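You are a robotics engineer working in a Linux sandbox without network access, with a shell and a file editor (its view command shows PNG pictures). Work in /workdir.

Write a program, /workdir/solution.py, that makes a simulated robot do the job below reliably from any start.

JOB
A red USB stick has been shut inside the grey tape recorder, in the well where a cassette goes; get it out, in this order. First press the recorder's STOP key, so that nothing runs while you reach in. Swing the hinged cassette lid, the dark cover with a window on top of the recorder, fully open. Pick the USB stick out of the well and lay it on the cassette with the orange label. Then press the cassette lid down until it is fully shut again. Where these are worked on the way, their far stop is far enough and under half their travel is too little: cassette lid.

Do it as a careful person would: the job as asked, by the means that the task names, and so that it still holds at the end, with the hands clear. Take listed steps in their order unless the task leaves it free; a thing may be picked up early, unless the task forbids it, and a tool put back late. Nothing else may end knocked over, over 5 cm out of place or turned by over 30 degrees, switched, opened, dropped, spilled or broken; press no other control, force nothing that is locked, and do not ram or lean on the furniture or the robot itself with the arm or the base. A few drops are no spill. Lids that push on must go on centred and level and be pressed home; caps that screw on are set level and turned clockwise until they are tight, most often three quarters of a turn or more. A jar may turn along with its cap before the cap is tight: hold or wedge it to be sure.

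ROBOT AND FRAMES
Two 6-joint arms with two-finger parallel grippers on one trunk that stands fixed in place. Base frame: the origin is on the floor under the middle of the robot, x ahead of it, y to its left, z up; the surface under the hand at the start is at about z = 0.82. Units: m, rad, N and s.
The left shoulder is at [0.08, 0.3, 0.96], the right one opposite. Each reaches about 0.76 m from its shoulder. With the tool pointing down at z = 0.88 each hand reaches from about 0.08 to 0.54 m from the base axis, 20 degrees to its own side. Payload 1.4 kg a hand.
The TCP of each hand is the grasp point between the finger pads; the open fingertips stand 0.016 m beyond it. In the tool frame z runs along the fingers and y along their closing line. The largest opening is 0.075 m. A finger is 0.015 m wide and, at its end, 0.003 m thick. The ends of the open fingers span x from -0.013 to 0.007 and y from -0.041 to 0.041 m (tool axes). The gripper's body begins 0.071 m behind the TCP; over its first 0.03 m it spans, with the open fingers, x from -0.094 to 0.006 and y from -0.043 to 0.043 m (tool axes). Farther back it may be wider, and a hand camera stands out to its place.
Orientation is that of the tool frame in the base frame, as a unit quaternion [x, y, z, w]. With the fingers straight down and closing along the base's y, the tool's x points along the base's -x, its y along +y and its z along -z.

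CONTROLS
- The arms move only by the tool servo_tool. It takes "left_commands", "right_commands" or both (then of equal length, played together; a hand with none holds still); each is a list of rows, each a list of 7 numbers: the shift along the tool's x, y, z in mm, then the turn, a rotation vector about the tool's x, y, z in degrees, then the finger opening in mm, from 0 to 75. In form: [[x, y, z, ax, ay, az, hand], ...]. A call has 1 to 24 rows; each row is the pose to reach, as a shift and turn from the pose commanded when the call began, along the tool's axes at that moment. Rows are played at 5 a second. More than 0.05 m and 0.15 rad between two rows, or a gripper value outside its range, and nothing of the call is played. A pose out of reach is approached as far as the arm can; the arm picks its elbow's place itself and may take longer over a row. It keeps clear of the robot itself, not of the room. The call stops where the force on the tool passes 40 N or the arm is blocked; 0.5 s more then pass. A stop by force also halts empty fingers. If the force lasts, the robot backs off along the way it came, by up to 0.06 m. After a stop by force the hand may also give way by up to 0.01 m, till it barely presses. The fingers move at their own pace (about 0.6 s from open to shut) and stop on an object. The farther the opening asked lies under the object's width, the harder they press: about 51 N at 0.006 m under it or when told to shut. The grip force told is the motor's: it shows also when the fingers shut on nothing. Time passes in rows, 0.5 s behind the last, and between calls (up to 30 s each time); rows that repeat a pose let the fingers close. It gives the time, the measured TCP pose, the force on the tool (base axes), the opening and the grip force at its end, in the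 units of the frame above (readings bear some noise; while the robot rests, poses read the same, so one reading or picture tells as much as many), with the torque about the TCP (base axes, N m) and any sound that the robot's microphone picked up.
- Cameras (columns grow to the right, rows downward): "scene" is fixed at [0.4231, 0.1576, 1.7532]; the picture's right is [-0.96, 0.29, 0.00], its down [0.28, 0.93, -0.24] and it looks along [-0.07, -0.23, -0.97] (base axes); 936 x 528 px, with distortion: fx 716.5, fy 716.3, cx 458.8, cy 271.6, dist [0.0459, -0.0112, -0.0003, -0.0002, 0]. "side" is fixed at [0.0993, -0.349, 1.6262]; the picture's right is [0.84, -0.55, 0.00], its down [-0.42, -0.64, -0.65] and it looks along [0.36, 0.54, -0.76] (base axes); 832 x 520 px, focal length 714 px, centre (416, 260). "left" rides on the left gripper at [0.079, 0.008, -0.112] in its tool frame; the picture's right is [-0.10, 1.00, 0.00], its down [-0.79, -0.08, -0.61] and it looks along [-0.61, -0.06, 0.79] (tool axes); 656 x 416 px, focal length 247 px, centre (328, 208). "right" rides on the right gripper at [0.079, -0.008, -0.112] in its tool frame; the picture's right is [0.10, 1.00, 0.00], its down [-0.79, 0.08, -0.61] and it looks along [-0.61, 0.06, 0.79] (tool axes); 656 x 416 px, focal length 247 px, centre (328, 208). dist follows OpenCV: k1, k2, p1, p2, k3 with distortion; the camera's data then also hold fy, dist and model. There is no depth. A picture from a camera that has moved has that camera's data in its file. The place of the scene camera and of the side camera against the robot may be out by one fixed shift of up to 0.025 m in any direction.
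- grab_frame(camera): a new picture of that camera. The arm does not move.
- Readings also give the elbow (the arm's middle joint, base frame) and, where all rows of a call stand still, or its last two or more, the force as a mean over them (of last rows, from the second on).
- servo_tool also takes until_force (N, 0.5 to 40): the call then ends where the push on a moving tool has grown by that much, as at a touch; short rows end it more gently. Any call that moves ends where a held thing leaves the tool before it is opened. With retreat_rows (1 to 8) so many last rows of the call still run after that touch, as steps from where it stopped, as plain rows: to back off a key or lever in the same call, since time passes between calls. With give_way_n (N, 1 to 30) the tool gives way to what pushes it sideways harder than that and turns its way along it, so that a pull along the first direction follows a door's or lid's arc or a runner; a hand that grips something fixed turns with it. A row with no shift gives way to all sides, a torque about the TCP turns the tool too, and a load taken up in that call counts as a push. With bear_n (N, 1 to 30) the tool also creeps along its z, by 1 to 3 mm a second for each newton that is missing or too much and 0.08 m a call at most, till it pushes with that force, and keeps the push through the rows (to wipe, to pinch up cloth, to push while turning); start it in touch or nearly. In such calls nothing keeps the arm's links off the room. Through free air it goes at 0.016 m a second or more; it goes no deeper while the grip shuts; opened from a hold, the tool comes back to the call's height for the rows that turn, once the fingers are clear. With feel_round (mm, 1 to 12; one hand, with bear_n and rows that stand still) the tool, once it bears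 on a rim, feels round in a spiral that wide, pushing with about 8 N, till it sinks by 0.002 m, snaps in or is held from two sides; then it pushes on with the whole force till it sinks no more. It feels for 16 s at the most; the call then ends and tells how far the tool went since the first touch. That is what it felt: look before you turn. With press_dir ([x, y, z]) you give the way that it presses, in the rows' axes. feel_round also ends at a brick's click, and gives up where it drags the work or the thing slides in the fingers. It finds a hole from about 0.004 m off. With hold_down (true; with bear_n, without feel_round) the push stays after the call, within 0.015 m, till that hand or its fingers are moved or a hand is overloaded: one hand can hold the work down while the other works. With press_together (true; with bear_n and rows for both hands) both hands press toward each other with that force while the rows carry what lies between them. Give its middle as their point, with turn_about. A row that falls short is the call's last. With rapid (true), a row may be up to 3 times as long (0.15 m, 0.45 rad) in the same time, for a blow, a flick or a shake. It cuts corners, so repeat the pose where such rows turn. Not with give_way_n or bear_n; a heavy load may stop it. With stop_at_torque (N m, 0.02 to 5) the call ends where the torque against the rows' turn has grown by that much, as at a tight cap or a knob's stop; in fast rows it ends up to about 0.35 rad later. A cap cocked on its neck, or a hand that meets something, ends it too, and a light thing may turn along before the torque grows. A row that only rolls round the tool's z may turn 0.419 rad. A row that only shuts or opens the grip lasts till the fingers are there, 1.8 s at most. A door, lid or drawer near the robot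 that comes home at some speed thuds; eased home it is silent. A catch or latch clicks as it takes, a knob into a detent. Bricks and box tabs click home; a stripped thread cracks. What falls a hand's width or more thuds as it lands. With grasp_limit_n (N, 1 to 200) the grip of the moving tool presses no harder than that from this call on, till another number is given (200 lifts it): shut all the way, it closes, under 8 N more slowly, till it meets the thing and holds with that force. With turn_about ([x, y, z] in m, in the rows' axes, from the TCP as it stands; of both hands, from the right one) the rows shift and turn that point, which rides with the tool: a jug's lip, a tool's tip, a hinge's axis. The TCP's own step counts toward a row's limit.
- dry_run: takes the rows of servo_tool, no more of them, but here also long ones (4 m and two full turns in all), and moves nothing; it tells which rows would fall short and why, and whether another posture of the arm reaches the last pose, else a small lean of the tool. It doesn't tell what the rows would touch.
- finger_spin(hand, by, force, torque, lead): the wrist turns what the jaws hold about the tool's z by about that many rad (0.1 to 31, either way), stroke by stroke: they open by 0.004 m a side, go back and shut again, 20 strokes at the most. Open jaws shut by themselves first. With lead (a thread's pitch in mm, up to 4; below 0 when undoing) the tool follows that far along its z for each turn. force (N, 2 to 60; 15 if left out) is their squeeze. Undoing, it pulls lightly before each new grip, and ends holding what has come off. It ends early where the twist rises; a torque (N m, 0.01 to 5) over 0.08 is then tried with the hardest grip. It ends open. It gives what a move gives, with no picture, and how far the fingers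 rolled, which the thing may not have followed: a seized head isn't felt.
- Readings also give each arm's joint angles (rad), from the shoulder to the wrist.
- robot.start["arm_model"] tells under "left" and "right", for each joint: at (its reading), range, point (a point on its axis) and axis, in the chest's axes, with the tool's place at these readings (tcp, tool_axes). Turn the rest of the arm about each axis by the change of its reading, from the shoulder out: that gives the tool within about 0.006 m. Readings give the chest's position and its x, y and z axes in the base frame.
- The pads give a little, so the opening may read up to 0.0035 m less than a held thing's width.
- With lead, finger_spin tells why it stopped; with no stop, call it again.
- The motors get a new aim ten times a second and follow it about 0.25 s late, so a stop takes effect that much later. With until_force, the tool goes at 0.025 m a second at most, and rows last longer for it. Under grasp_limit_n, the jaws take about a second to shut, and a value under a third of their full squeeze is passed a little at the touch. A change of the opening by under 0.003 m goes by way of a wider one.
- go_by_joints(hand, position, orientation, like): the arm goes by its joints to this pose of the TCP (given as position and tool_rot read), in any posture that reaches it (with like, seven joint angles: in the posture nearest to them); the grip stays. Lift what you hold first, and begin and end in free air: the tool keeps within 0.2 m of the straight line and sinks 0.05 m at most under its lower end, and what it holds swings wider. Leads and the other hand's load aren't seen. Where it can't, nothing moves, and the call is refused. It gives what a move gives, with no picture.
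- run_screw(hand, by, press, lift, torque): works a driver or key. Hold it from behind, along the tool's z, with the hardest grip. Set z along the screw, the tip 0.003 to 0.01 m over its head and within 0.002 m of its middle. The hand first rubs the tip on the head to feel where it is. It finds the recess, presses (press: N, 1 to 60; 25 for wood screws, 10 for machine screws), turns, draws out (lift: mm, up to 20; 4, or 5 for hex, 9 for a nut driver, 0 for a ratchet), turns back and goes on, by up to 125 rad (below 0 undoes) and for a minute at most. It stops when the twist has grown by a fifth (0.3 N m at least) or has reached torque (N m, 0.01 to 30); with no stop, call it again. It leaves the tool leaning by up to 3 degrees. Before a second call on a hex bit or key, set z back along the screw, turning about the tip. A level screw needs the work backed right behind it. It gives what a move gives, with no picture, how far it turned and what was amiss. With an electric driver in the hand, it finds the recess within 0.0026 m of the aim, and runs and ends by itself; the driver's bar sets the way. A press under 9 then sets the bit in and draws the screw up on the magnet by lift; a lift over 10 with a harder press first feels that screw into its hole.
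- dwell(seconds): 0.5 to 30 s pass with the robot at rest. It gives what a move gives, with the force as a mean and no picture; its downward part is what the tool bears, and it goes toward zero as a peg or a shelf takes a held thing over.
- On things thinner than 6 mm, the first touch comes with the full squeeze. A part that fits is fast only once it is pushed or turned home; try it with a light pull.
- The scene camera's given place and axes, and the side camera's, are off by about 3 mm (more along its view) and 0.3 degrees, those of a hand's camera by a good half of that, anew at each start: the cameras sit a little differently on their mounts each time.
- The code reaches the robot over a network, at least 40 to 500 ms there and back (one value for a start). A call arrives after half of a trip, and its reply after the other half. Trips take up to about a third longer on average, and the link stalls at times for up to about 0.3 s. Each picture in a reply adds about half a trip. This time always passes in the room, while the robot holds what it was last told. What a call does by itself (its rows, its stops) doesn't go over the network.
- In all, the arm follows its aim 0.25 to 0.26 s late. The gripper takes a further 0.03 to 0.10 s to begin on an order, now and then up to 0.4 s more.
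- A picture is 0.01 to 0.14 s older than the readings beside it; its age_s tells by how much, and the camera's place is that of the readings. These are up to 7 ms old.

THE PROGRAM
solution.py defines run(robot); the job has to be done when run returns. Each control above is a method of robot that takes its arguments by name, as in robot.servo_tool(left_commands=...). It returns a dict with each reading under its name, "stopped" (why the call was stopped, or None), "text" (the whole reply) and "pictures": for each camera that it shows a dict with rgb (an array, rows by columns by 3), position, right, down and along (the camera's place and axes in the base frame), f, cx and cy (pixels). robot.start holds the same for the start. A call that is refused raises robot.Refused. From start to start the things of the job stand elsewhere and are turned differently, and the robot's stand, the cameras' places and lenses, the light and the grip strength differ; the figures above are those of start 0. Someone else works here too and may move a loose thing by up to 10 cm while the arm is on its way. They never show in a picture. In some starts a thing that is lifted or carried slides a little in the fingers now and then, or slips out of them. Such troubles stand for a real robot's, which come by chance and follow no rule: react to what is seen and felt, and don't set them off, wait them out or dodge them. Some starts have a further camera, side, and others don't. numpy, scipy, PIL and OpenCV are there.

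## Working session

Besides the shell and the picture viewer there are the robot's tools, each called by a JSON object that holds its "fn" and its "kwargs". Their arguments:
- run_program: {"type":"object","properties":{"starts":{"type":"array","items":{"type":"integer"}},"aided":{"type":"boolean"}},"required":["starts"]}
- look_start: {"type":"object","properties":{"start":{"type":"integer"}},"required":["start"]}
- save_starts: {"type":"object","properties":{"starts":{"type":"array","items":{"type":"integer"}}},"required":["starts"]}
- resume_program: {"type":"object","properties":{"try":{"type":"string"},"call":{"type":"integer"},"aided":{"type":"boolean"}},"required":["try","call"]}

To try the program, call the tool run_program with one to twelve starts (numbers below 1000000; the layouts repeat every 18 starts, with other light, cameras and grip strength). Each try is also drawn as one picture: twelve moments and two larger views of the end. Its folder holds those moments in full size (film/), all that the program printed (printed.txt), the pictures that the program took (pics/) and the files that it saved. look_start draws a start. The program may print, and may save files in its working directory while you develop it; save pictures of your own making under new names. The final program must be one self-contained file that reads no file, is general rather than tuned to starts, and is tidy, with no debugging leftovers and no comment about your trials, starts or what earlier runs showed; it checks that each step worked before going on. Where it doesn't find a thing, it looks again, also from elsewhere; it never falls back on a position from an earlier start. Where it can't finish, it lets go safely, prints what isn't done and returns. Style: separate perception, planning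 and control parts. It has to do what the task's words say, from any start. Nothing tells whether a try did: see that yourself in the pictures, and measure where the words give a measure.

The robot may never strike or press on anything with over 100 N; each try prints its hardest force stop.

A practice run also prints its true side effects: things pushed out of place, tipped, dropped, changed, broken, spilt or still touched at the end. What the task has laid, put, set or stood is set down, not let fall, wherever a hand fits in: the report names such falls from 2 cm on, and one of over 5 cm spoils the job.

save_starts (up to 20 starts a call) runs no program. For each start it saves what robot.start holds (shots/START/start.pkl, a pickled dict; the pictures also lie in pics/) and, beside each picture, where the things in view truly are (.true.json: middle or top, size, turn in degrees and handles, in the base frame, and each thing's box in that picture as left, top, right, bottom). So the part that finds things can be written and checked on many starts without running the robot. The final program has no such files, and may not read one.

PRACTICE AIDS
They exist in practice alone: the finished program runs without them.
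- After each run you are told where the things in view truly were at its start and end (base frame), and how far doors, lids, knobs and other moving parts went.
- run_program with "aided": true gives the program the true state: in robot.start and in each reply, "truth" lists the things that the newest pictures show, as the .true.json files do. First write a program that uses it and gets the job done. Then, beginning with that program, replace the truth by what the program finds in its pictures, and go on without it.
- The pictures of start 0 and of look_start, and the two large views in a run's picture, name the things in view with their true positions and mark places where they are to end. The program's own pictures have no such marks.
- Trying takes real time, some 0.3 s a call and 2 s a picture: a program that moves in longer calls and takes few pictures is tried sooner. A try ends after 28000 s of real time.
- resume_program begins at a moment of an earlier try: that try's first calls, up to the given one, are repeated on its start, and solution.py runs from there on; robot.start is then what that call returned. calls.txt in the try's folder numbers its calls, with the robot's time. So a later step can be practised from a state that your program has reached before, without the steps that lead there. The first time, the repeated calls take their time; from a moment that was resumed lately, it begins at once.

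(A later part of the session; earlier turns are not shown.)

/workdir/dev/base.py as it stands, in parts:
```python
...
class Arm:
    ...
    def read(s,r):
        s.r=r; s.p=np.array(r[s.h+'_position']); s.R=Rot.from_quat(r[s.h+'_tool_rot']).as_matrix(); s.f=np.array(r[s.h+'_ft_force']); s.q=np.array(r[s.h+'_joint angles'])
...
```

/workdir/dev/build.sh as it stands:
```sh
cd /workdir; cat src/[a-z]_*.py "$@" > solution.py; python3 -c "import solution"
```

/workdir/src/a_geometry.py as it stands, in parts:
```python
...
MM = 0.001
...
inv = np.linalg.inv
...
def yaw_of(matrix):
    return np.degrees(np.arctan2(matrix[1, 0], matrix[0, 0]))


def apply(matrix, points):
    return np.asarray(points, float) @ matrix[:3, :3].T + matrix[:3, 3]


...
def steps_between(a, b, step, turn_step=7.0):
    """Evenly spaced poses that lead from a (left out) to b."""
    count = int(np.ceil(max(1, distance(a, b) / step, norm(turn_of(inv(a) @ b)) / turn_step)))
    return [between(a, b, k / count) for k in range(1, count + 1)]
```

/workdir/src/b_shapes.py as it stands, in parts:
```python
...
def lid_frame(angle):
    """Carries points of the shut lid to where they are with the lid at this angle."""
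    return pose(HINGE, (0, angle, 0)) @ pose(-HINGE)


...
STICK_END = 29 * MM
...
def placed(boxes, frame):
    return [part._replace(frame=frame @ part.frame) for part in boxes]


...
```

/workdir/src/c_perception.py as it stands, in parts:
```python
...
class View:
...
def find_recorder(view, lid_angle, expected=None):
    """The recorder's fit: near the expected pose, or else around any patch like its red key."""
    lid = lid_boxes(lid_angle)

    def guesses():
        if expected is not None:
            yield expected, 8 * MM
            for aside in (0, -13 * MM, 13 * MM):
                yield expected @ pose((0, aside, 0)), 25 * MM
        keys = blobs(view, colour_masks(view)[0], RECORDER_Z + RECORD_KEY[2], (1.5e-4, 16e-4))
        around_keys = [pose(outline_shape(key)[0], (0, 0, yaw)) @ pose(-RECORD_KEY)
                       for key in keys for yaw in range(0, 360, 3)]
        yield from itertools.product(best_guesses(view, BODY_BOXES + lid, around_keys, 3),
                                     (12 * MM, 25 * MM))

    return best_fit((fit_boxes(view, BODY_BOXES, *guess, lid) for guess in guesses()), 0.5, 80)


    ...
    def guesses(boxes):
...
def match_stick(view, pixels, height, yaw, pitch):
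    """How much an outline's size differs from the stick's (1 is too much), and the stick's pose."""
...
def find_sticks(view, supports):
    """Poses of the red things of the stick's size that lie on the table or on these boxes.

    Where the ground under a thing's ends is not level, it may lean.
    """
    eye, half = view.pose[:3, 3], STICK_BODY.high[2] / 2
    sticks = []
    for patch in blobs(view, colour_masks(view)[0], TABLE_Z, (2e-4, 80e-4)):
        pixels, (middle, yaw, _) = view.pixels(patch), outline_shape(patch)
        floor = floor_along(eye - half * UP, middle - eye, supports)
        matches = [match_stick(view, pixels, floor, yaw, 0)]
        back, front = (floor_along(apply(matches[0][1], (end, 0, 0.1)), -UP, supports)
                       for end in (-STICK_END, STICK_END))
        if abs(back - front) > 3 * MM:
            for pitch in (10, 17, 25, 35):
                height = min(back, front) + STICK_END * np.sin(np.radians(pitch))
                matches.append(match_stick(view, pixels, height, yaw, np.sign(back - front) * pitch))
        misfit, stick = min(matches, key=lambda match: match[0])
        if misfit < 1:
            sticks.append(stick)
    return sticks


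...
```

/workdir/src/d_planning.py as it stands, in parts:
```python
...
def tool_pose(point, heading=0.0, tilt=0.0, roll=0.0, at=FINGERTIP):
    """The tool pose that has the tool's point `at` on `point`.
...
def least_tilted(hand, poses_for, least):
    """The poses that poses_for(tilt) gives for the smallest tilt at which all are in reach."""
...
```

```bash
cd /workdir && cat src/d_planning.py src/e_control.py
```

```text
# ======================================================================================
# Planning
# ======================================================================================

WIDE, ASTRIDE_TAB, ASTRIDE_STICK = 75 * MM, 58 * MM, 32 * MM  # openings of the gripper
HOVER = 25 * MM
CARRY = 38 * MM
LID_LIFTED = 48.0
STICK_TILT = 30.0
ELBOW, LEAST_BEND = 3, 0.55  # the elbow's joint, and its margin from full stretch in rad


class Unfinished(Exception):
    """The job can't go on."""


class ArmModel:
    """Kinematics of one arm, to tell which tool poses it reaches."""

    def __init__(self, start, side):
        model = start["arm_model"][side]
        chest = pose(start["chest position"], turn_of(np.array(start["chest axes"]).T))
        self.rest = np.array(model["at"])
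        self.points = apply(chest, model["point"])
        self.axes = np.array(model["axis"]) @ chest[:3, :3].T
        self.tool = chest @ pose(model["tcp"], turn_of(np.array(model["tool_axes"]).T))
        self.range = np.array(model["range"])
        self.range[ELBOW, 0] = LEAST_BEND
        self.shoulder = self.points[0]

    def forward(self, angles):
        """The tool's pose, and a point and the direction of each joint's axis."""
        turns = Rotation.from_rotvec(self.axes * (angles - self.rest)[:, None]).as_matrix()
        chain, points, axes = np.eye(4), [], []
        for point, axis, turn in zip(self.points, self.axes, turns):
            points.append(apply(chain, point))
            axes.append(chain[:3, :3] @ axis)
            chain = chain @ np.vstack([np.c_[turn, point - turn @ point], (0, 0, 0, 1)])
        return chain @ self.tool, np.array(points), np.array(axes)

    def reaches(self, target, margin):
        """Whether the arm gets there with every joint margin (rad) short of its limits."""
        low, high = self.range.T
        room = np.minimum(margin, (high - low) / 2)
        angles = self.rest.copy()
        for _ in range(20):
            tool, points, axes = self.forward(angles)
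            error = np.r_[(target - tool)[:3, 3], 0.2 * np.radians(turn_of(target @ inv(tool)))]
            if norm(error) < 3e-4:
                return True
            slope = np.c_[np.cross(axes, tool[:3, 3] - points), 0.2 * axes]
            change = slope @ np.linalg.solve(slope.T @ slope + 1e-4 * np.eye(6), error)
            change *= min(1, 0.4 / np.abs(change).max())
            angles = np.clip(angles + change, low + room, high - room)
        return False


def tool_pose(point, heading=0.0, tilt=0.0, roll=0.0, at=FINGERTIP):
    """The tool pose that has the tool's point `at` on `point`.

    The fingers point down, are rolled about the vertical, and lean by tilt towards heading.
    """
    return (pose(point, (0, 0, heading)) @ pose(turn=(0, -tilt, 0)) @ pose(turn=(0, 0, roll))
            @ pose(turn=(0, 180, 0)) @ pose(-np.asarray(at)))


def filled(corners, step=12 * MM):
    """Points along all lines between these corners."""
    return np.vstack([np.linspace(a, b, 2 + int(norm(b - a) / step))
                      for a, b in itertools.combinations(corners, 2)])


def hand_hull(mount, opening, with_tips):
    """Points that fill the gripper and its camera, in the tool frame."""
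    camera = corners_of(box((-16, 16), (-16, 16), (-28, 6), DARK, mount))
    stalk = np.array([mount[:3, 3], (0, 0, -0.11)])
    body = corners_of(box((-94, 6), (-43, 43), (-110, -71), DARK))
    fingers = [on_finger(part, opening, side) for side in (-1, 1) for part in FINGER_PARTS]
    points = np.vstack([filled(part) for part in (camera, stalk, body, *fingers)])
    points = points[np.unique(np.round(points / (3 * MM)), axis=0, return_index=True)[1]]
    return points if with_tips else points[points[:, 2] < -25 * MM]


def gap(points, boxes):
    """The least distance from these points to one of the boxes."""
    gaps = [np.inf]
    for part in boxes:
        local = apply(inv(part.frame), points)
        gaps.append(norm(local - np.clip(local, part.low, part.high), axis=1).min())
    return min(gaps)


def clearance(points, obstacles):
    return min(points[:, 2].min() - TABLE_Z, gap(points, obstacles))


def plan_route(hand, goal, opening, obstacles):
    """Waypoints to the goal, with as short and low a raised stretch as clears all; or None."""
    start, hull = hand.pose, hand.hull(opening)

    def raised(share, height):
        tool = between(start, goal, share)
        return shifted(tool, UP * (height - tool[2, 3]))

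    heights = max(start[2, 3], goal[2, 3]) + np.arange(0, 0.13, 0.02)
    stretches = sorted(itertools.combinations_with_replacement(np.linspace(0, 1, 4), 2), key=np.ptp)
    routes = [[goal]] + [[raised(share, height) for share in np.unique(stretch)] + [goal]
                         for height in heights for stretch in stretches]
    at_ends = min(clearance(apply(tool, hull), obstacles) for tool in (start, goal))
    rooms = np.unique(np.minimum((8 * MM, 16 * MM), at_ends - MM))[::-1]
    for room, route in itertools.product(rooms, routes):
        path = [tool for leg in zip([start] + route, route) for tool in steps_between(*leg, 12 * MM)]
        if (all(clearance(apply(tool, hull), obstacles) > room for tool in path)
                and all(hand.reaches(tool, 0.0) for tool in path[::-2])):
            return route
    return None


def least_tilted(hand, poses_for, least):
    """The poses that poses_for(tilt) gives for the smallest tilt at which all are in reach."""
    for tilt in np.arange(least, 56, 2.5):
        poses = poses_for(tilt)
        if all(hand.reaches(tool) for tool in poses):
            return poses
    raise Unfinished("the recorder is out of reach")


def plan_overview(hand, recorder):
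    """Where the hand's camera sees the keys, the well and the lid at any angle."""
    return least_tilted(hand, lambda tilt: [recorder @ tool_pose((-0.075, 0, 0.085), 0, tilt)], 25)[0]


def plan_key_press(hand, recorder):
    """The pose above the STOP key and the one on it."""
    return least_tilted(hand, lambda tilt: [recorder @ tool_pose(STOP_KEY + UP * height, 0, tilt)
                                           for height in (HOVER, 0)], 10)


def plan_lid_lift(hand, recorder, angle):
    """The pose above the lid's tab, then those that pinch its sides and raise it half-way."""
    tab, pad = np.array([-50.5, 0, 9]) * MM, np.array([0, 0, 12.5]) * MM

    def poses_for(tilt):
        arc = [recorder @ tool_pose(apply(lid_frame(a), tab), 0, tilt, at=pad)
               for a in np.linspace(angle, LID_LIFTED, 11)]
        return [shifted(arc[0], UP * HOVER)] + arc

    return least_tilted(hand, poses_for, 25)


def plan_lid_push(hand, recorder, angle):
    """The pose before the half-open lid, then those that push its rim on to the far stop."""
    rim, finger = np.array([-42, 0, 1]) * MM, np.array([-14.5, 0, 4]) * MM

    def poses_for(tilt):
        arc = [tool_pose(apply(lid_frame(a), rim), 0, tilt, at=finger)
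               for a in np.linspace(angle, LID_TRAVEL, 13)]
        return [recorder @ tool for tool in [shifted(arc[0], (-0.025, 0, 0))] + arc]

    return least_tilted(hand, poses_for, 37.5)


def plan_lid_shut(hand, recorder, angle):
    """Poses that reach over the lid's rim, draw it forward and end on top of the shut lid."""
    rim, corner = np.array([-42, 0, 9.3]) * MM, np.array([6.5, 0, 15]) * MM

    def poses_for(most):
        def behind(a, shift=(0, 0, 0)):
            tilt = most - 12 * (1 - a / LID_TRAVEL) ** 2
            slope = np.radians(min(a, 90 - tilt))
            overlap = (11 + 6 * a / LID_TRAVEL) * MM * np.array([np.cos(slope), 0, -np.sin(slope)])
            return recorder @ tool_pose(apply(lid_frame(a), rim) + overlap + shift, 0, tilt, at=corner)

        stand_off = 7 * MM * lid_frame(angle)[:3, 2]
        return ([behind(angle, (-0.045, 0, 0.038)), behind(angle, (-0.007, 0, 0.032)),
                 behind(angle, stand_off)] + [behind(a) for a in (*np.arange(angle, 6, -6), 0)])

    return least_tilted(hand, poses_for, 35)


def workable(hand, tool, obstacles):
    """Whether the hand can bring what it holds down to this pose, touching only with its tips."""
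    return (clearance(apply(tool, hand.upper_hull), obstacles) > 7 * MM
            and hand.reaches(shifted(tool, UP * HOVER)) and hand.reaches(tool)
            and hand.reaches(shifted(tool, UP * 2 * HOVER), 0.02)
            and (hand.held is None
                 or bool(plan_route(hand, shifted(tool, UP * CARRY), hand.opening, obstacles))))


def grip_point(stick, obstacles):
    """The point under the stick around which the fingertips have the most room to shut."""
    half = ASTRIDE_STICK / 2 / MM
    swept = np.array([(x, side * y, 5.5) for x in range(-9, 10, 3) for side in (-1, 1)
                      for y in (half - 4, half, half + 3)]) * MM

    def merit(shift):
        room = clearance(apply(stick, swept + shift), obstacles)
        return min(room, 5 * MM) - np.abs(shift) @ (0.1, 0.4, 0)

    shifts = np.array(list(itertools.product(range(-14, 15, 2), range(-5, 6), [0]))) * MM
    return apply(stick, max(shifts, key=merit))


def plan_grasp(hand, stick, obstacles, most_lean=24):
    """The pose that takes the stick across its width, leaning aside as little as can be; or None."""
    point = grip_point(stick, obstacles)
    outward = point - hand.arm.shoulder
    lean_axis = stick[:3, 0] * np.copysign(1, np.cross(outward, UP) @ stick[:3, 0])
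    heading = yaw_of(stick) + (0 if stick[:3, 0] @ outward > 0 else 180)
    leans = sorted(range(most_lean, -most_lean - 1, -2), key=lambda lean: abs(lean - 1))
    tilts = STICK_TILT + np.array([0, 7, -10, 14, -20, -30])
    for lean, about, tilt in itertools.product(leans, (0, 180), tilts):
        tool = pose(point, lean * lean_axis) @ tool_pose((0, 0, 0), heading + about, tilt)
        if workable(hand, tool, obstacles):
            return tool
    return None


def level_tilt(hand):
    """The tool's tilt at which the stick in its fingers lies level."""
    if hand.held is None:
        return STICK_TILT
    return np.degrees(np.arctan2(-hand.held[0, 2], -hand.held[2, 2]))


def plan_lay(hand, cassette, obstacles):
    """The pose that lays the stick on the cassette, level and along it if it can be; or None."""
    middle = cassette[:3, 3]
    outward = np.degrees(np.arctan2(*(middle - hand.arm.shoulder)[1::-1]))

    def cost(choice):
        swing, slant = choice
        askew = abs((outward + swing - yaw_of(cassette) + 90) % 180 - 90)
        return abs(slant) + 0.05 * askew + 0.03 * abs(swing)

    for swing, slant in sorted(itertools.product(range(-60, 61, 15), range(-12, 13, 3)), key=cost):
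        tool = tool_pose(middle, outward + swing, level_tilt(hand) + slant)
        if workable(hand, tool, obstacles):
            return tool
    return None


def table_spots(obstacles):
    """Points of the table that lie between the obstacles and well clear of them."""
    corners = np.vstack([corners_of(part) for part in obstacles])[:, :2].astype(np.float32)
    outline = cv2.convexHull(corners)
    lines = [np.arange(low, high, 15 * MM) for low, high in zip(corners.min(0), corners.max(0))]
    spots = [np.array([x, y, TABLE_Z]) for x, y in itertools.product(*lines)
             if cv2.pointPolygonTest(outline, (float(x), float(y)), False) > 0]
    return [spot for spot in spots if gap(spot[None], obstacles) > 55 * MM]


def plan_relay(giver, taker, spots, obstacles):
    """The pose that lays the stick on the first of the spots that both hands reach, or None."""
    for slant, spot in itertools.product((0, 10), spots):
        tool = tool_pose(spot, 0, level_tilt(giver) + slant)
        if workable(taker, tool, obstacles) and workable(giver, tool, obstacles):
            return tool
    return None


def choose_hand(hands, stick, cassette, obstacles):
    """The hand to take the stick: if it can be, one that also lays it level on the cassette."""
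    def effort(hand):
        lay = plan_lay(hand, cassette, obstacles)
        slant = 90 if lay is None else abs(np.degrees(np.arccos(-lay[2, 2])) - STICK_TILT)
        return 0.1 * slant + distance(hand.pose, stick)

    hands = sorted(hands, key=effort)
    for most_lean, hand in itertools.product((6, 12, 24), hands):
        if plan_grasp(hand, stick, obstacles, most_lean) is not None:
            return hand
    raise Unfinished("no hand can take the stick where it lies")


# ======================================================================================
# Control
# ======================================================================================


class Slipped(Exception):
    """The stick has left the fingers."""


class Hand:
    """One arm with its camera. Its poses are the readings less the error last seen in them."""

    def __init__(self, robot, side):
        self.robot, self.side = robot, side
        self.arm = ArmModel(robot.start, side)
        self.height_error, self.turn_error = 0.0, np.eye(3)
        self._read(robot.start)
        self.command, self.grip = self.reading, self.opening
        self.parking = shifted(self.reading, (-0.07, 0 if side == "left" else -0.1, 0.08))
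        self.open_views = [View(robot.start["pictures"][side])]
        self.given_mount = self.mount = inv(self.reading) @ self.open_views[0].pose
        self.upper_hull = hand_hull(self.mount, ASTRIDE_STICK, with_tips=False)
        self.held = None  # the stick's pose in the tool frame
        self.taken_at = None  # the tool's pose when it took the stick
        self.clicks = 0

    def _read(self, reply):
        turn = Rotation.from_quat(reply[self.side + "_tool_rot"]).as_rotvec(degrees=True)
        self.reading = pose(reply[self.side + "_position"], turn)
        self.opening = reply[self.side + "_opening"]

    def _as_read(self, true):
        read = shifted(true, -UP * self.height_error)
        read[:3, :3] = self.turn_error.T @ read[:3, :3]
        return read

    @property
    def pose(self):
        true = shifted(self.reading, UP * self.height_error)
        true[:3, :3] = self.turn_error @ true[:3, :3]
        return true

    @property
    def parked(self):
        return distance(self.pose, self.parking) < 25 * MM

    def reaches(self, tool, margin=0.13):
        return self.arm.reaches(tool, margin) and self.arm.reaches(self._as_read(tool), margin)

    def hull(self, opening):
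        points = hand_hull(self.mount, opening, with_tips=True)
        if self.held is None:
            return points
        return np.vstack([points, apply(self.held, filled(corners_of(STICK_HULL)))])

    def look(self):
        """A view from the hand's camera, taken once the arm is at rest."""
        for _ in range(3):
            view = View(self.robot.grab_frame(camera=self.side)["pictures"][self.side], self)
            before, self.reading = self.reading, view.pose @ inv(self.given_mount)
            if distance(before, self.reading) < 2.5 * MM:
                break
            self._read(self.robot.dwell(seconds=0.5))
        if self.opening > WIDE - MM and len(self.open_views) < 5:
            self.open_views.append(view)
            self.mount = calibrate_mount(self.open_views, self.given_mount, WIDE)
        view.pose = self.pose @ self.mount
        view.mask_gripper(self.mount, self.opening, self.held)
        return view

    def anchor(self, view, seen, height, yaw):
        """Learn the readings' error from a thing that lies level at this height and yaw.

        Corrects the view's pose too, and gives the thing's pose.
        """
        thing = pose((*seen[:2, 3], height), (0, 0, yaw))
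        true = thing @ inv(seen) @ self.pose
        self.height_error = true[2, 3] - self.reading[2, 3]
        self.turn_error = true[:3, :3] @ self.reading[:3, :3].T
        view.pose = self.pose @ self.mount
        return shifted(thing, (self.pose - true)[:3, 3])

    def play(self, commands, grip=None, **options):
        """Send commanded poses as rows."""
        self.grip = float(np.clip(self.grip if grip is None else grip, 0, WIDE))
        for first in range(0, len(commands), 24):
            batch = commands[first:first + 24]
            rows = [np.r_[change[:3, 3] / MM, turn_of(change), round(self.grip / MM, 2)].tolist()
                    for change in inv(self.command) @ np.array(batch)]
            reply = self.robot.servo_tool(**{self.side + "_commands": rows}, **options)
            self._read(reply)
            self.clicks += "click" in str(reply.get("heard"))
            cut_short = reply["stopped"] or "out of reach" in reply["text"]
            self.command = self.reading if cut_short else batch[-1]
            if self.held is not None and (self.opening < 4 * MM or "left the tool" in reply["text"]):
                self.held = None
                raise Slipped
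            if cut_short:
                break

    def follow(self, targets, grip=None, step=25 * MM):
        commands = [self.command]
        for target in targets:
            commands += steps_between(commands[-1], self._as_read(target), step)
        self.play(commands[1:], grip)

    def nudge(self, shift):
        self.play(steps_between(self.command, shifted(self.command, shift), 6 * MM))

    def set_grip(self, opening, force=30):
        self.play([self.command], opening, grasp_limit_n=force)

    def settle(self, target, tolerance=1.2 * MM, tries=6):
        """Lead the command past the joints' friction till the tool is at the target."""
        for _ in range(tries):
            error = (target - self.pose)[:3, 3]
            lead = (self.command - self.reading)[:3, 3]
            if norm(error) < tolerance or lead @ error > 14 * MM * norm(error):
                break
            self.nudge(0.8 * error)

    def touch_down(self, target, early=7 * MM, late=5 * MM):
        """Sink towards the target in small steps till the tool stalls; tells whether it did.

        A touch is looked for from `early` above the target to `late` below it.
        """
        step = 2 * MM
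        above = shifted(target, UP * (early + step))
        if self.pose[2, 3] > above[2, 3]:
            self.settle(above, 2 * MM, 4)
        heights = [self.pose[2, 3]]
        while heights[-1] > target[2, 3] - late and len(heights) < 40:
            self.nudge((*np.clip(0.5 * (target - self.pose)[:2, 3], -step, step), -step))
            heights.append(self.pose[2, 3])
            pressing = self.reading[2, 3] - self.command[2, 3] > 7 * MM
            if len(heights) > 3 and heights[-4] - heights[-1] < step and pressing:
                return True
        return False

    def ease_off(self):
        """Raise the command till the tool just begins to follow, so that it presses no more."""
        height = self.reading[2, 3]
        self.nudge(UP * max(height - self.command[2, 3] - 4 * MM, MM))
        for _ in range(6):
            if self.reading[2, 3] > height + 0.5 * MM:
                break
            self.nudge(UP * 2 * MM)
```

```bash
cd /workdir && cat src/f_job.py
```

```text
# ======================================================================================
# The job
# ======================================================================================

LID_UPRIGHT, LID_SHUT = 85.0, 1.0


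class Workplace:
    """What is known of the things, and the looks and free moves that keep it up to date."""

    def __init__(self, robot):
        self.robot = robot
        self.left, self.right = self.hands = Hand(robot, "left"), Hand(robot, "right")
        self.camera_shifts = {name: np.zeros(3) for name in ("scene", "side")
                              if name in robot.start["pictures"]}
        self.table_views = []  # from the fixed cameras, with the arms out of the way
        self.recorder = self.cassette = self.stick = None
        self.trail = []  # where the stick last lay, and where it has been carried since
        self.lid_angle = 0.0

    def other(self, hand):
        return self.right if hand is self.left else self.left

    def supports(self):
        """The boxes on which the stick may lie."""
        things = ((BODY_BOXES, self.recorder), (CASSETTE_BOXES[:1], self.cassette))
        return [part for boxes, frame in things if frame is not None for part in placed(boxes, frame)]

    def obstacles(self):
        if self.recorder is None:
            return []
        return self.supports() + placed(FITTINGS + lid_boxes(self.lid_angle), self.recorder)

    # Free moves

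    def travel(self, hand, goal, grip=None):
        """Move through free air, with the other hand parked; tells whether the hand got there."""
        if goal is not hand.parking and not self.park(self.other(hand)):
            return False
        for _ in range(3):
            route = plan_route(hand, goal, hand.opening if grip is None else grip, self.obstacles())
            if route is None:
                hand.follow([hand.pose @ pose((0, 0, -HOVER))])
                continue
            hand.follow(route, grip)
            hand.settle(goal, 9 * MM, 2)
            if distance(hand.pose, goal) < 15 * MM:
                return True
        return False

    def park(self, hand):
        return hand.parked or self.travel(hand, hand.parking)

    # Views

    def fixed_views(self):
        for name, shift in self.camera_shifts.items():
            view = View(self.robot.grab_frame(camera=name)["pictures"][name])
            view.pose = shifted(view.pose, shift)
            yield view

    def all_views(self):
        """Views from ever more places: where the arms are, past parked arms, over the table."""
        for hand in self.hands:
            if not hand.parked:
                yield hand.look()
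                yield from self.fixed_views()
                if self.travel(hand, hand.pose @ pose((0.06, 0, -0.08))):
                    yield hand.look()
                self.park(hand)
        yield from self.fixed_views()
        for hand, inward in zip(self.hands, (-1, 1)):
            for reach, heading in ((0.3, 15), (0.3, 45), (0.3, 70), (0.44, 55), (0.42, 35)):
                ahead = apply(pose(turn=(0, 0, inward * heading)), (reach, 0, 0))
                point = np.r_[(hand.arm.shoulder + ahead)[:2], TABLE_Z + 0.15]
                if self.travel(hand, tool_pose(point, inward * heading, 150 * (reach - 0.27))):
                    yield hand.look()

    def search(self, name, sight):
        if not any(sight(view) for view in self.all_views()):
            raise Unfinished(f"the {name} is nowhere to be seen")

    # Sightings: each tells whether the view shows the thing, and takes its pose from there

    def sight_recorder(self, view):
        fit = find_recorder(view, self.lid_angle, self.recorder)
        if fit and view.hand:
            as_it_stood = self.recorder is not None and abs(yaw_of(inv(self.recorder) @ fit.pose)) < 8
            yaw = yaw_of(self.recorder if as_it_stood else fit.pose)
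            self.recorder = view.hand.anchor(view, fit.pose, RECORDER_Z, yaw)
        elif fit:
            self.recorder = levelled(view, fit.pose, RECORDER_Z)
        return bool(fit)

    def sight_cassette(self, view):
        fit = find_cassette(view, self.cassette)
        if fit and view.hand and distance(view.hand.pose, fit.pose) < 0.08:
            self.cassette = view.hand.anchor(view, fit.pose, CASSETTE_Z, yaw_of(fit.pose))
        elif fit:
            self.cassette = levelled(view, fit.pose, CASSETTE_Z)
        return bool(fit)

    def sight_stick(self, view):
        """A stick close to the recorder counts only in a view that also shows the recorder."""
        def credible(stick):
            middle, eye = stick[:3, 3], view.pose[:3, 3]
            line = (middle - eye) / norm(middle - eye)
            grazing = line[2] > -0.34
            is_red_key = norm(np.cross(apply(self.recorder, RECORD_KEY) - eye, line)) < 18 * MM
            by_recorder = gap(middle[None], placed(BODY_BOXES, self.recorder)) < 40 * MM
            by_trail = any(distance(stick, place) < 0.16 for place in self.trail)
            return by_trail and not (grazing or is_red_key or (by_recorder and not shows_recorder))

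        shows_recorder = self.sight_recorder(view)
        self.sight_cassette(view)
        sticks = list(filter(credible, find_sticks(view, self.supports())))
        self.stick = min(sticks, key=lambda stick: distance(stick, self.stick), default=self.stick)
        return bool(sticks)

    # Getting to the recorder

    def approach_recorder(self, plan, grip):
        """Bring the left hand to the first of plan()'s poses, planned anew from what it sees.

        Gives the poses and the view from there.
        """
        hand = self.left
        for _ in range(5):
            self.travel(hand, plan()[0], grip)
            view = hand.look()
            if not self.sight_recorder(view):
                self.search("recorder", self.sight_recorder)
                continue
            poses = plan()
            if distance(hand.pose, poses[0]) < 18 * MM:
                return poses, view
        raise Unfinished("the hand doesn't get to its place at the recorder")

    def inspect_lid(self):
        """Measure the lid's angle. Past upright it can't be told from its far stop by sight."""
        for shift in ((0, 0, 0), (-0.03, 0.03, 0), (-0.03, -0.03, 0)):
            _, view = self.approach_recorder(
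                lambda: [plan_overview(self.left, self.recorder @ pose(shift))], WIDE)
            angle = measure_lid(view, self.recorder)
            if angle is not None:
                self.lid_angle = LID_TRAVEL if angle > LID_UPRIGHT else angle
                return
        raise Unfinished("the lid can't be made out")

    def survey(self):
        """Find the things, and make the fixed cameras agree with the left hand's."""
        for hand in self.hands:
            hand.follow([shifted(hand.pose, UP * 0.05), hand.parking])
        self.table_views = list(self.fixed_views())
        if not any(self.sight_recorder(view) for view in self.table_views):
            self.search("recorder", self.sight_recorder)
        self.inspect_lid()
        for name, view in zip(self.camera_shifts, self.table_views):
            fit = find_recorder(view, self.lid_angle)
            seen = levelled(view, fit.pose, RECORDER_Z) if fit else self.recorder
            if distance(seen, self.recorder) < 40 * MM:
                self.camera_shifts[name] = (self.recorder - seen)[:3, 3]
                view.pose = shifted(view.pose, self.camera_shifts[name])
        if not any(self.sight_cassette(view) for view in self.table_views):
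            self.search("orange cassette", self.sight_cassette)


def press_stop(place):
    hand = place.left
    for _ in range(3):
        (above, key), _ = place.approach_recorder(lambda: plan_key_press(hand, place.recorder), 0)
        hand.follow([above])
        before = hand.clicks
        if hand.touch_down(key) and hand.clicks == before:
            hand.nudge(-UP * 6 * MM)
        clicked = hand.clicks > before and norm((hand.pose - key)[:2, 3]) < 8 * MM
        hand.follow([above], step=10 * MM)
        if clicked:
            return
    raise Unfinished("the STOP key doesn't click")


def lift_lid(place):
    """Pinch the tab's sides lightly, so that it pivots between the pads, and raise the lid."""
    hand = place.left
    (_, pinch, *arc), _ = place.approach_recorder(
        lambda: plan_lid_lift(hand, place.recorder, place.lid_angle), ASTRIDE_TAB)
    hand.follow([shifted(pinch, UP * 12 * MM)], step=8 * MM)
    hand.settle(shifted(pinch, UP * 10 * MM), 2 * MM, 3)
    hand.settle(pinch)
    hand.set_grip(0, force=6)
    if 30 * MM < hand.opening < 42 * MM:
        hand.follow(arc, step=8 * MM)
        place.lid_angle = LID_LIFTED
    hand.set_grip(ASTRIDE_TAB)
    hand.follow([hand.pose @ pose((0, 0, -HOVER))], step=10 * MM)


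def push_lid(place):
    """Push the half-open lid on, a finger on either side of its tab; tells if it got to its stop."""
    hand = place.left
    poses, _ = place.approach_recorder(
        lambda: plan_lid_push(hand, place.recorder, min(place.lid_angle, LID_LIFTED)), ASTRIDE_TAB)
    forward = place.recorder[:3, 0]
    hand.follow(poses, step=8 * MM)
    hand.settle(shifted(poses[-1], forward * MM), tries=4)
    at_stop = (poses[-1] - hand.pose)[:3, 3] @ forward < 3 * MM
    place.lid_angle = LID_TRAVEL
    hand.follow([shifted(poses[-1], -forward * 0.04)], step=12 * MM)
    return at_stop


def open_lid(place):
    for _ in range(7):
        at_stop = False
        if place.lid_angle < 30:
            lift_lid(place)
        else:
            at_stop = push_lid(place)
        place.inspect_lid()
        if at_stop and place.lid_angle > LID_UPRIGHT:
            return
    raise Unfinished("the lid doesn't get to its far stop")


def shut_lid(place):
    hand = place.left
    place.inspect_lid()
    for attempt in range(4):
        *arc, shut = plan_lid_shut(hand, place.recorder, place.lid_angle)
        if place.travel(hand, arc[0], ASTRIDE_TAB):
            hand.follow(arc[:3], step=10 * MM)
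            hand.settle(arc[2], 2.5 * MM, 3)
            hand.follow(arc[2:], step=9 * MM)
            if hand.touch_down(shut):
                hand.nudge(-UP * (3 + 3 * attempt) * MM)
            place.lid_angle = 0.0
            hand.follow([shifted(shut, UP * HOVER)], step=10 * MM)
        place.inspect_lid()
        if place.lid_angle <= LID_SHUT:
            return
    raise Unfinished(f"the lid stays at {place.lid_angle:.0f} degrees")


def hover_over_stick(place, hand):
    """Close in on the stick, looking anew at each stage; gives the grasp, or None."""
    if hand.parked:
        hand.set_grip(WIDE)
        hand.look()  # the open fingers show how the camera sits on the hand
    grasp = plan_grasp(hand, place.stick, place.obstacles())
    for height in (2 * HOVER, HOVER, HOVER, HOVER, HOVER):
        if (grasp is None or not place.travel(hand, shifted(grasp, UP * height), ASTRIDE_STICK)
                or not place.sight_stick(hand.look())):
            return None
        grasp = plan_grasp(hand, place.stick, place.obstacles())
        if grasp is not None and distance(hand.pose, shifted(grasp, UP * HOVER)) < 12 * MM:
            return grasp
    return None


def pick_stick(place, hand):
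    """Take the stick and lift it; tells whether the hand holds it."""
    grasp = hover_over_stick(place, hand)
    if grasp is None:
        place.travel(hand, hand.pose @ pose((0.02, 0, -0.04)))
        return False
    hand.follow([shifted(grasp, UP * 18 * MM)], step=8 * MM)
    hand.settle(shifted(grasp, UP * 15 * MM), 2 * MM, 3)
    hand.touch_down(grasp, late=10 * MM)
    hand.nudge(UP * 3 * MM)
    hand.set_grip(0, force=25)
    if 6 * MM < hand.opening < 24 * MM:
        hand.taken_at = hand.pose
        hand.held = inv(hand.pose) @ place.stick
        hand.held[1, 3] = 0  # the fingers have centred it
    else:
        hand.set_grip(ASTRIDE_STICK)
    hand.follow([shifted(hand.pose, UP * CARRY)], step=8 * MM)
    return hand.held is not None


def set_down(hand, lay):
    """Lower the held stick till it rests, let go and draw back."""
    hand.follow([shifted(lay, UP * 22 * MM)], step=8 * MM)
    hand.touch_down(lay, early=12 * MM, late=15 * MM)
    if hand.pose[2, 3] > lay[2, 3] + 6 * MM:
        hand.set_grip(0, force=4)  # a light hold lets a slanting stick pivot flat
        hand.touch_down(lay, early=30 * MM)
    hand.ease_off()
    hand.held = None
    hand.set_grip(hand.opening + 11 * MM)
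    hand.follow([shifted(hand.pose, UP * CARRY)], step=8 * MM)


def lay_on_cassette(place, hand):
    """Carry the stick to the cassette and lay it there; False where the hand can't get there."""
    for _ in range(6):
        lay = plan_lay(hand, place.cassette, place.obstacles())
        if lay is None or not place.travel(hand, shifted(lay, UP * CARRY)):
            return False
        view = hand.look()
        if not place.sight_cassette(view):
            place.search("orange cassette", place.sight_cassette)
            continue
        miss = place.cassette[:3, 3] - apply(lay, FINGERTIP)
        if norm(miss) < 15 * MM:
            set_down(hand, shifted(lay, miss))
            return True
    return False


def lay_for_other_hand(place, hand):
    """Lay the stick on a bare spot of the table that the other hand reaches too."""
    spots = sorted(table_spots(place.obstacles()),
                   key=lambda spot: min(clutter(view, spot) for view in place.table_views))
    lay = plan_relay(hand, place.other(hand), spots, place.obstacles())
    if lay is None or not place.travel(hand, shifted(lay, UP * CARRY)):
        raise Unfinished("the cassette is out of reach")
    place.sight_recorder(hand.look())
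    set_down(hand, lay)


def move_stick(place, leeway=(22 * MM, 16 * MM)):
    """Move the stick till it is seen lying within this leeway of the cassette's middle."""
    if place.stick is None:
        place.stick, place.trail = place.recorder, [place.recorder]
    dropped = False
    for _ in range(12):
        place.search("USB stick", place.sight_stick)
        off_middle = np.abs((inv(place.cassette) @ place.stick)[:2, 3])
        if np.all(off_middle < leeway) and not dropped:
            return
        hand = choose_hand(place.hands, place.stick, place.cassette, place.obstacles())
        try:
            if not pick_stick(place, hand):
                continue
            if not lay_on_cassette(place, hand):
                lay_for_other_hand(place, hand)
            dropped = False
        except Slipped:
            print("The stick slipped out of the fingers.")
            dropped = True
        place.stick, place.trail = hand.pose, steps_between(place.stick, hand.pose, 20 * MM)
    raise Unfinished("the stick doesn't get onto the cassette")


def check_stick(place):
    for hand in place.hands:
        place.park(hand)
    move_stick(place, leeway=(36 * MM, 24 * MM))


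def withdraw(place, hand):
    """Put back what the hand still holds, and take it out of the way."""
    with contextlib.suppress(Slipped, place.robot.Refused):
        if hand.held is not None:
            back = place.travel(hand, shifted(hand.taken_at, UP * CARRY))
            set_down(hand, hand.taken_at if back else shifted(hand.pose, -UP * CARRY))
    with contextlib.suppress(Slipped, place.robot.Refused):
        place.park(hand)


def run(robot):
    steps = [("find the things", Workplace.survey), ("press STOP", press_stop),
             ("open the lid", open_lid), ("lay the stick on the cassette", move_stick),
             ("shut the lid", shut_lid), ("see that the stick is still in place", check_stick)]
    place = Workplace(robot)
    for index, (name, step) in enumerate(steps):
        try:
            step(place)
        except (Unfinished, robot.Refused) as reason:
            print(f"Not done: {', '.join(left for left, _ in steps[index:])} ({reason}).")
            break
        print("Done:", name)
    for hand in place.hands:
        withdraw(place, hand)
```

```bash
cd /workdir && python3 - <<'EOF'
def sub(f,a,b):
    s=open(f).read(); assert s.count(a)==1,(f,a,s.count(a)); open(f,'w').write(s.replace(a,b))
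sub('src/c_perception.py','''            for pitch in (10, 17, 25, 35):
                height = min(back, front) + STICK_END * np.sin(np.radians(pitch))
                matches.append(match_stick(view, pixels, height, yaw, np.sign(back - front) * pitch))
''','''            for pitch in np.copysign((10, 17, 25, 35), back - front):
                height = min(back, front) + STICK_END * np.sin(np.radians(abs(pitch)))
                matches.append(match_stick(view, pixels, height, yaw, pitch))
''')
sub('src/d_planning.py','''        path = [tool for leg in zip([start] + route, route) for tool in steps_between(*leg, 12 * MM)]
''','''        legs = zip([start] + route, route)
        path = [tool for leg in legs for tool in steps_between(*leg, 12 * MM)]
''')
sub('src/d_planning.py','''    return least_tilted(hand, lambda tilt: [recorder @ tool_pose((-0.075, 0, 0.085), 0, tilt)], 25)[0]
''','''    point = np.array([-75, 0, 85]) * MM
    return least_tilted(hand, lambda tilt: [recorder @ tool_pose(point, 0, tilt)], 25)[0]
''')
sub('src/d_planning.py','''"""The pose that takes the stick across its width, leaning aside as little as can be; or None."""''','''"""The pose that takes the stick across its width with the least lean aside, or None."""''')
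sub('src/e_control.py','''            if self.held is not None and (self.opening < 4 * MM or "left the tool" in reply["text"]):
''','''            empty = self.opening < 4 * MM or "left the tool" in reply["text"]
            if self.held is not None and empty:
''')
sub('src/f_job.py','''        return [part for boxes, frame in things if frame is not None for part in placed(boxes, frame)]
''','''        return [part for boxes, frame in things if frame is not None
                for part in placed(boxes, frame)]
''')
sub('src/f_job.py','''            as_it_stood = self.recorder is not None and abs(yaw_of(inv(self.recorder) @ fit.pose)) < 8
            yaw = yaw_of(self.recorder if as_it_stood else fit.pose)
''','''            turned = self.recorder is None or abs(yaw_of(inv(self.recorder) @ fit.pose)) > 8
            yaw = yaw_of(fit.pose if turned else self.recorder)
''')
sub('src/f_job.py','''"""Push the half-open lid on, a finger on either side of its tab; tells if it got to its stop."""''','''"""Push the half-open lid on, the fingers astride its tab; tells if it got to its stop."""''')
EOF
awk 'length>100 {print FILENAME":"FNR": "$0}' src/*.py; bash dev/build.sh; cat dev/t36.py; cd dev; OMP_NUM_THREADS=1 timeout 560 python3 -W ignore::ResourceWarning t36.py 2>&1 | grep -v -i "resourcewarning\|tracemalloc" | tail -60
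```

```text
src/d_planning.py:174:             return recorder @ tool_pose(apply(lid_frame(a), rim) + overlap + shift, 0, tilt, at=corner)
from lib import *
import warnings,random,time,traceback; warnings.simplefilter('error')
random.seed(1); t0=time.time(); n=0; wrong=0
ds=sorted(glob.glob('/workdir/runs/01[0-3]_*/log.pkl')); random.shuffle(ds)
for d in ds:
    P=[e for e in pickle.load(open(d,'rb')) if e['kind']=='pic']; T=truth(int(d.split('/')[-2].split('start')[1]))
    for e in random.sample(P,9):
        v=View(e['c'])
        if e['cam'] in('left','right'):
            if 'mount' not in e: continue
            v.pose=e['pose']@e['mount']; v.mask_gripper(e['mount'],e['opening'])
        j=lambda:pose((random.uniform(-.08,.08),random.uniform(-.08,.08),0),(0,0,random.uniform(-25,25)))
        R=pose((*T['tape recorder']['centre'][:2],.865)); c=T['orange cassette']; C=pose((*c['centre'][:2],CASSETTE_Z),(0,0,c['yaw']))
        try:
            fr=find_recorder(v,e['truth'].get('cassette lid',{}).get('now',105),R@j()); fc=find_cassette(v,C@j())
            find_sticks(v,placed(BODY_BOXES,R@j())+placed(CASSETTE_BOXES[:1],C@j())); n+=1
            for nm,f,M in(('rec',fr,R),('cas',fc,C)):
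                if f and distance(levelled(v,f.pose,M[2,3]),M)>.03: print('wrong',d.split('/')[-2],e['cam'],nm,round(distance(levelled(v,f.pose,M[2,3]),M),3),round(f.share,2),f.count,'range',round(distance(v.pose,M),2))
        except Exception: traceback.print_exc(limit=-2)
    if time.time()-t0>450: break
print(n,'pictures')
Exception ignored in: <_io.FileIO name='/workdir/shots/2/pics/000_side.true.json' mode='rb' closefd=True>
Traceback (most recent call last):
  File "/workdir/dev/util.py", line 21, in truth
    for t in json.load(open(f))['things']: T[t['name']]=t
Exception ignored in: <_io.FileIO name='/workdir/shots/2/pics/000_scene.true.json' mode='rb' closefd=True>
Traceback (most recent call last):
  File "/workdir/dev/util.py", line 21, in truth
    for t in json.load(open(f))['things']: T[t['name']]=t
Exception ignored in: <_io.FileIO name='/workdir/shots/2/pics/000_right.true.json' mode='rb' closefd=True>
Traceback (most recent call last):
  File "/workdir/dev/util.py", line 21, in truth
    for t in json.load(open(f))['things']: T[t['name']]=t
Exception ignored in: <_io.FileIO name='/workdir/shots/2/pics/000_left.true.json' mode='rb' closefd=True>
Traceback (most recent call last):
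  File "/workdir/dev/util.py", line 21, in truth
    for t in json.load(open(f))['things']: T[t['name']]=t
Exception ignored in: <_io.FileIO name='/workdir/runs/013_start53/log.pkl' mode='rb' closefd=True>
Traceback (most recent call last):
  File "/workdir/dev/t36.py", line 6, in <module>
    P=[e for e in pickle.load(open(d,'rb')) if e['kind']=='pic']; T=truth(int(d.split('/')[-2].split('start')[1]))
Exception ignored in: <_io.FileIO name='/workdir/shots/17/pics/000_side.true.json' mode='rb' closefd=True>
Traceback (most recent call last):
  File "/workdir/dev/util.py", line 21, in truth
    for t in json.load(open(f))['things']: T[t['name']]=t
Exception ignored in: <_io.FileIO name='/workdir/shots/17/pics/000_scene.true.json' mode='rb' closefd=True>
Traceback (most recent call last):
  File "/workdir/dev/util.py", line 21, in truth
    for t in json.load(open(f))['things']: T[t['name']]=t
Exception ignored in: <_io.FileIO name='/workdir/shots/17/pics/000_right.true.json' mode='rb' closefd=True>
Traceback (most recent call last):
  File "/workdir/dev/util.py", line 21, in truth
    for t in json.load(open(f))['things']: T[t['name']]=t
Exception ignored in: <_io.FileIO name='/workdir/shots/17/pics/000_left.true.json' mode='rb' closefd=True>
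Traceback (most recent call last):
  File "/workdir/dev/util.py", line 21, in truth
    for t in json.load(open(f))['things']: T[t['name']]=t
Exception ignored in: <_io.FileIO name='/workdir/runs/010_start438/log.pkl' mode='rb' closefd=True>
Traceback (most recent call last):
  File "/workdir/dev/t36.py", line 6, in <module>
    P=[e for e in pickle.load(open(d,'rb')) if e['kind']=='pic']; T=truth(int(d.split('/')[-2].split('start')[1]))
Exception ignored in: <_io.FileIO name='/workdir/shots/6/pics/000_side.true.json' mode='rb' closefd=True>
Traceback (most recent call last):
  File "/workdir/dev/util.py", line 21, in truth
    for t in json.load(open(f))['things']: T[t['name']]=t
Exception ignored in: <_io.FileIO name='/workdir/shots/6/pics/000_scene.true.json' mode='rb' closefd=True>
Traceback (most recent call last):
  File "/workdir/dev/util.py", line 21, in truth
    for t in json.load(open(f))['things']: T[t['name']]=t
Exception ignored in: <_io.FileIO name='/workdir/shots/6/pics/000_right.true.json' mode='rb' closefd=True>
Traceback (most recent call last):
  File "/workdir/dev/util.py", line 21, in truth
    for t in json.load(open(f))['things']: T[t['name']]=t
Exception ignored in: <_io.FileIO name='/workdir/shots/6/pics/000_left.true.json' mode='rb' closefd=True>
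Traceback (most recent call last):
  File "/workdir/dev/util.py", line 21, in truth
    for t in json.load(open(f))['things']: T[t['name']]=t
wrong 012_start658 scene rec 0.049 0.52 326 range 0.99
wrong 011_start218 right rec 0.043 0.51 147 range 0.46
wrong 013_start53 left rec 0.031 0.6 171 range 0.28
179 pictures
```

```bash
cd /workdir && python3 - <<'EOF'
def sub(f,a,b):
    s=open(f).read(); assert s.count(a)==1,(f,a,s.count(a)); open(f,'w').write(s.replace(a,b))
sub('src/d_planning.py','''            return recorder @ tool_pose(apply(lid_frame(a), rim) + overlap + shift, 0, tilt, at=corner)
''','''            point = apply(lid_frame(a), rim) + overlap + shift
            return recorder @ tool_pose(point, 0, tilt, at=corner)
''')
sub('dev/t36.py',"warnings.simplefilter('error')","warnings.simplefilter('error'); warnings.simplefilter('ignore',ResourceWarning)")
sub('src/c_perception.py',"for guess in guesses()), 0.5, 80)","for guess in guesses()), 0.54, 80)")
EOF
awk 'length>100 {print FILENAME":"FNR": "$0}' src/*.py; bash dev/build.sh; cd dev; OMP_NUM_THREADS=1 timeout 560 python3 t36.py > fuzz.txt 2>&1; wc -l fuzz.txt; cat fuzz.txt | head -60
```

```text
2 fuzz.txt
wrong 013_start53 left rec 0.031 0.6 171 range 0.28
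179 pictures
```

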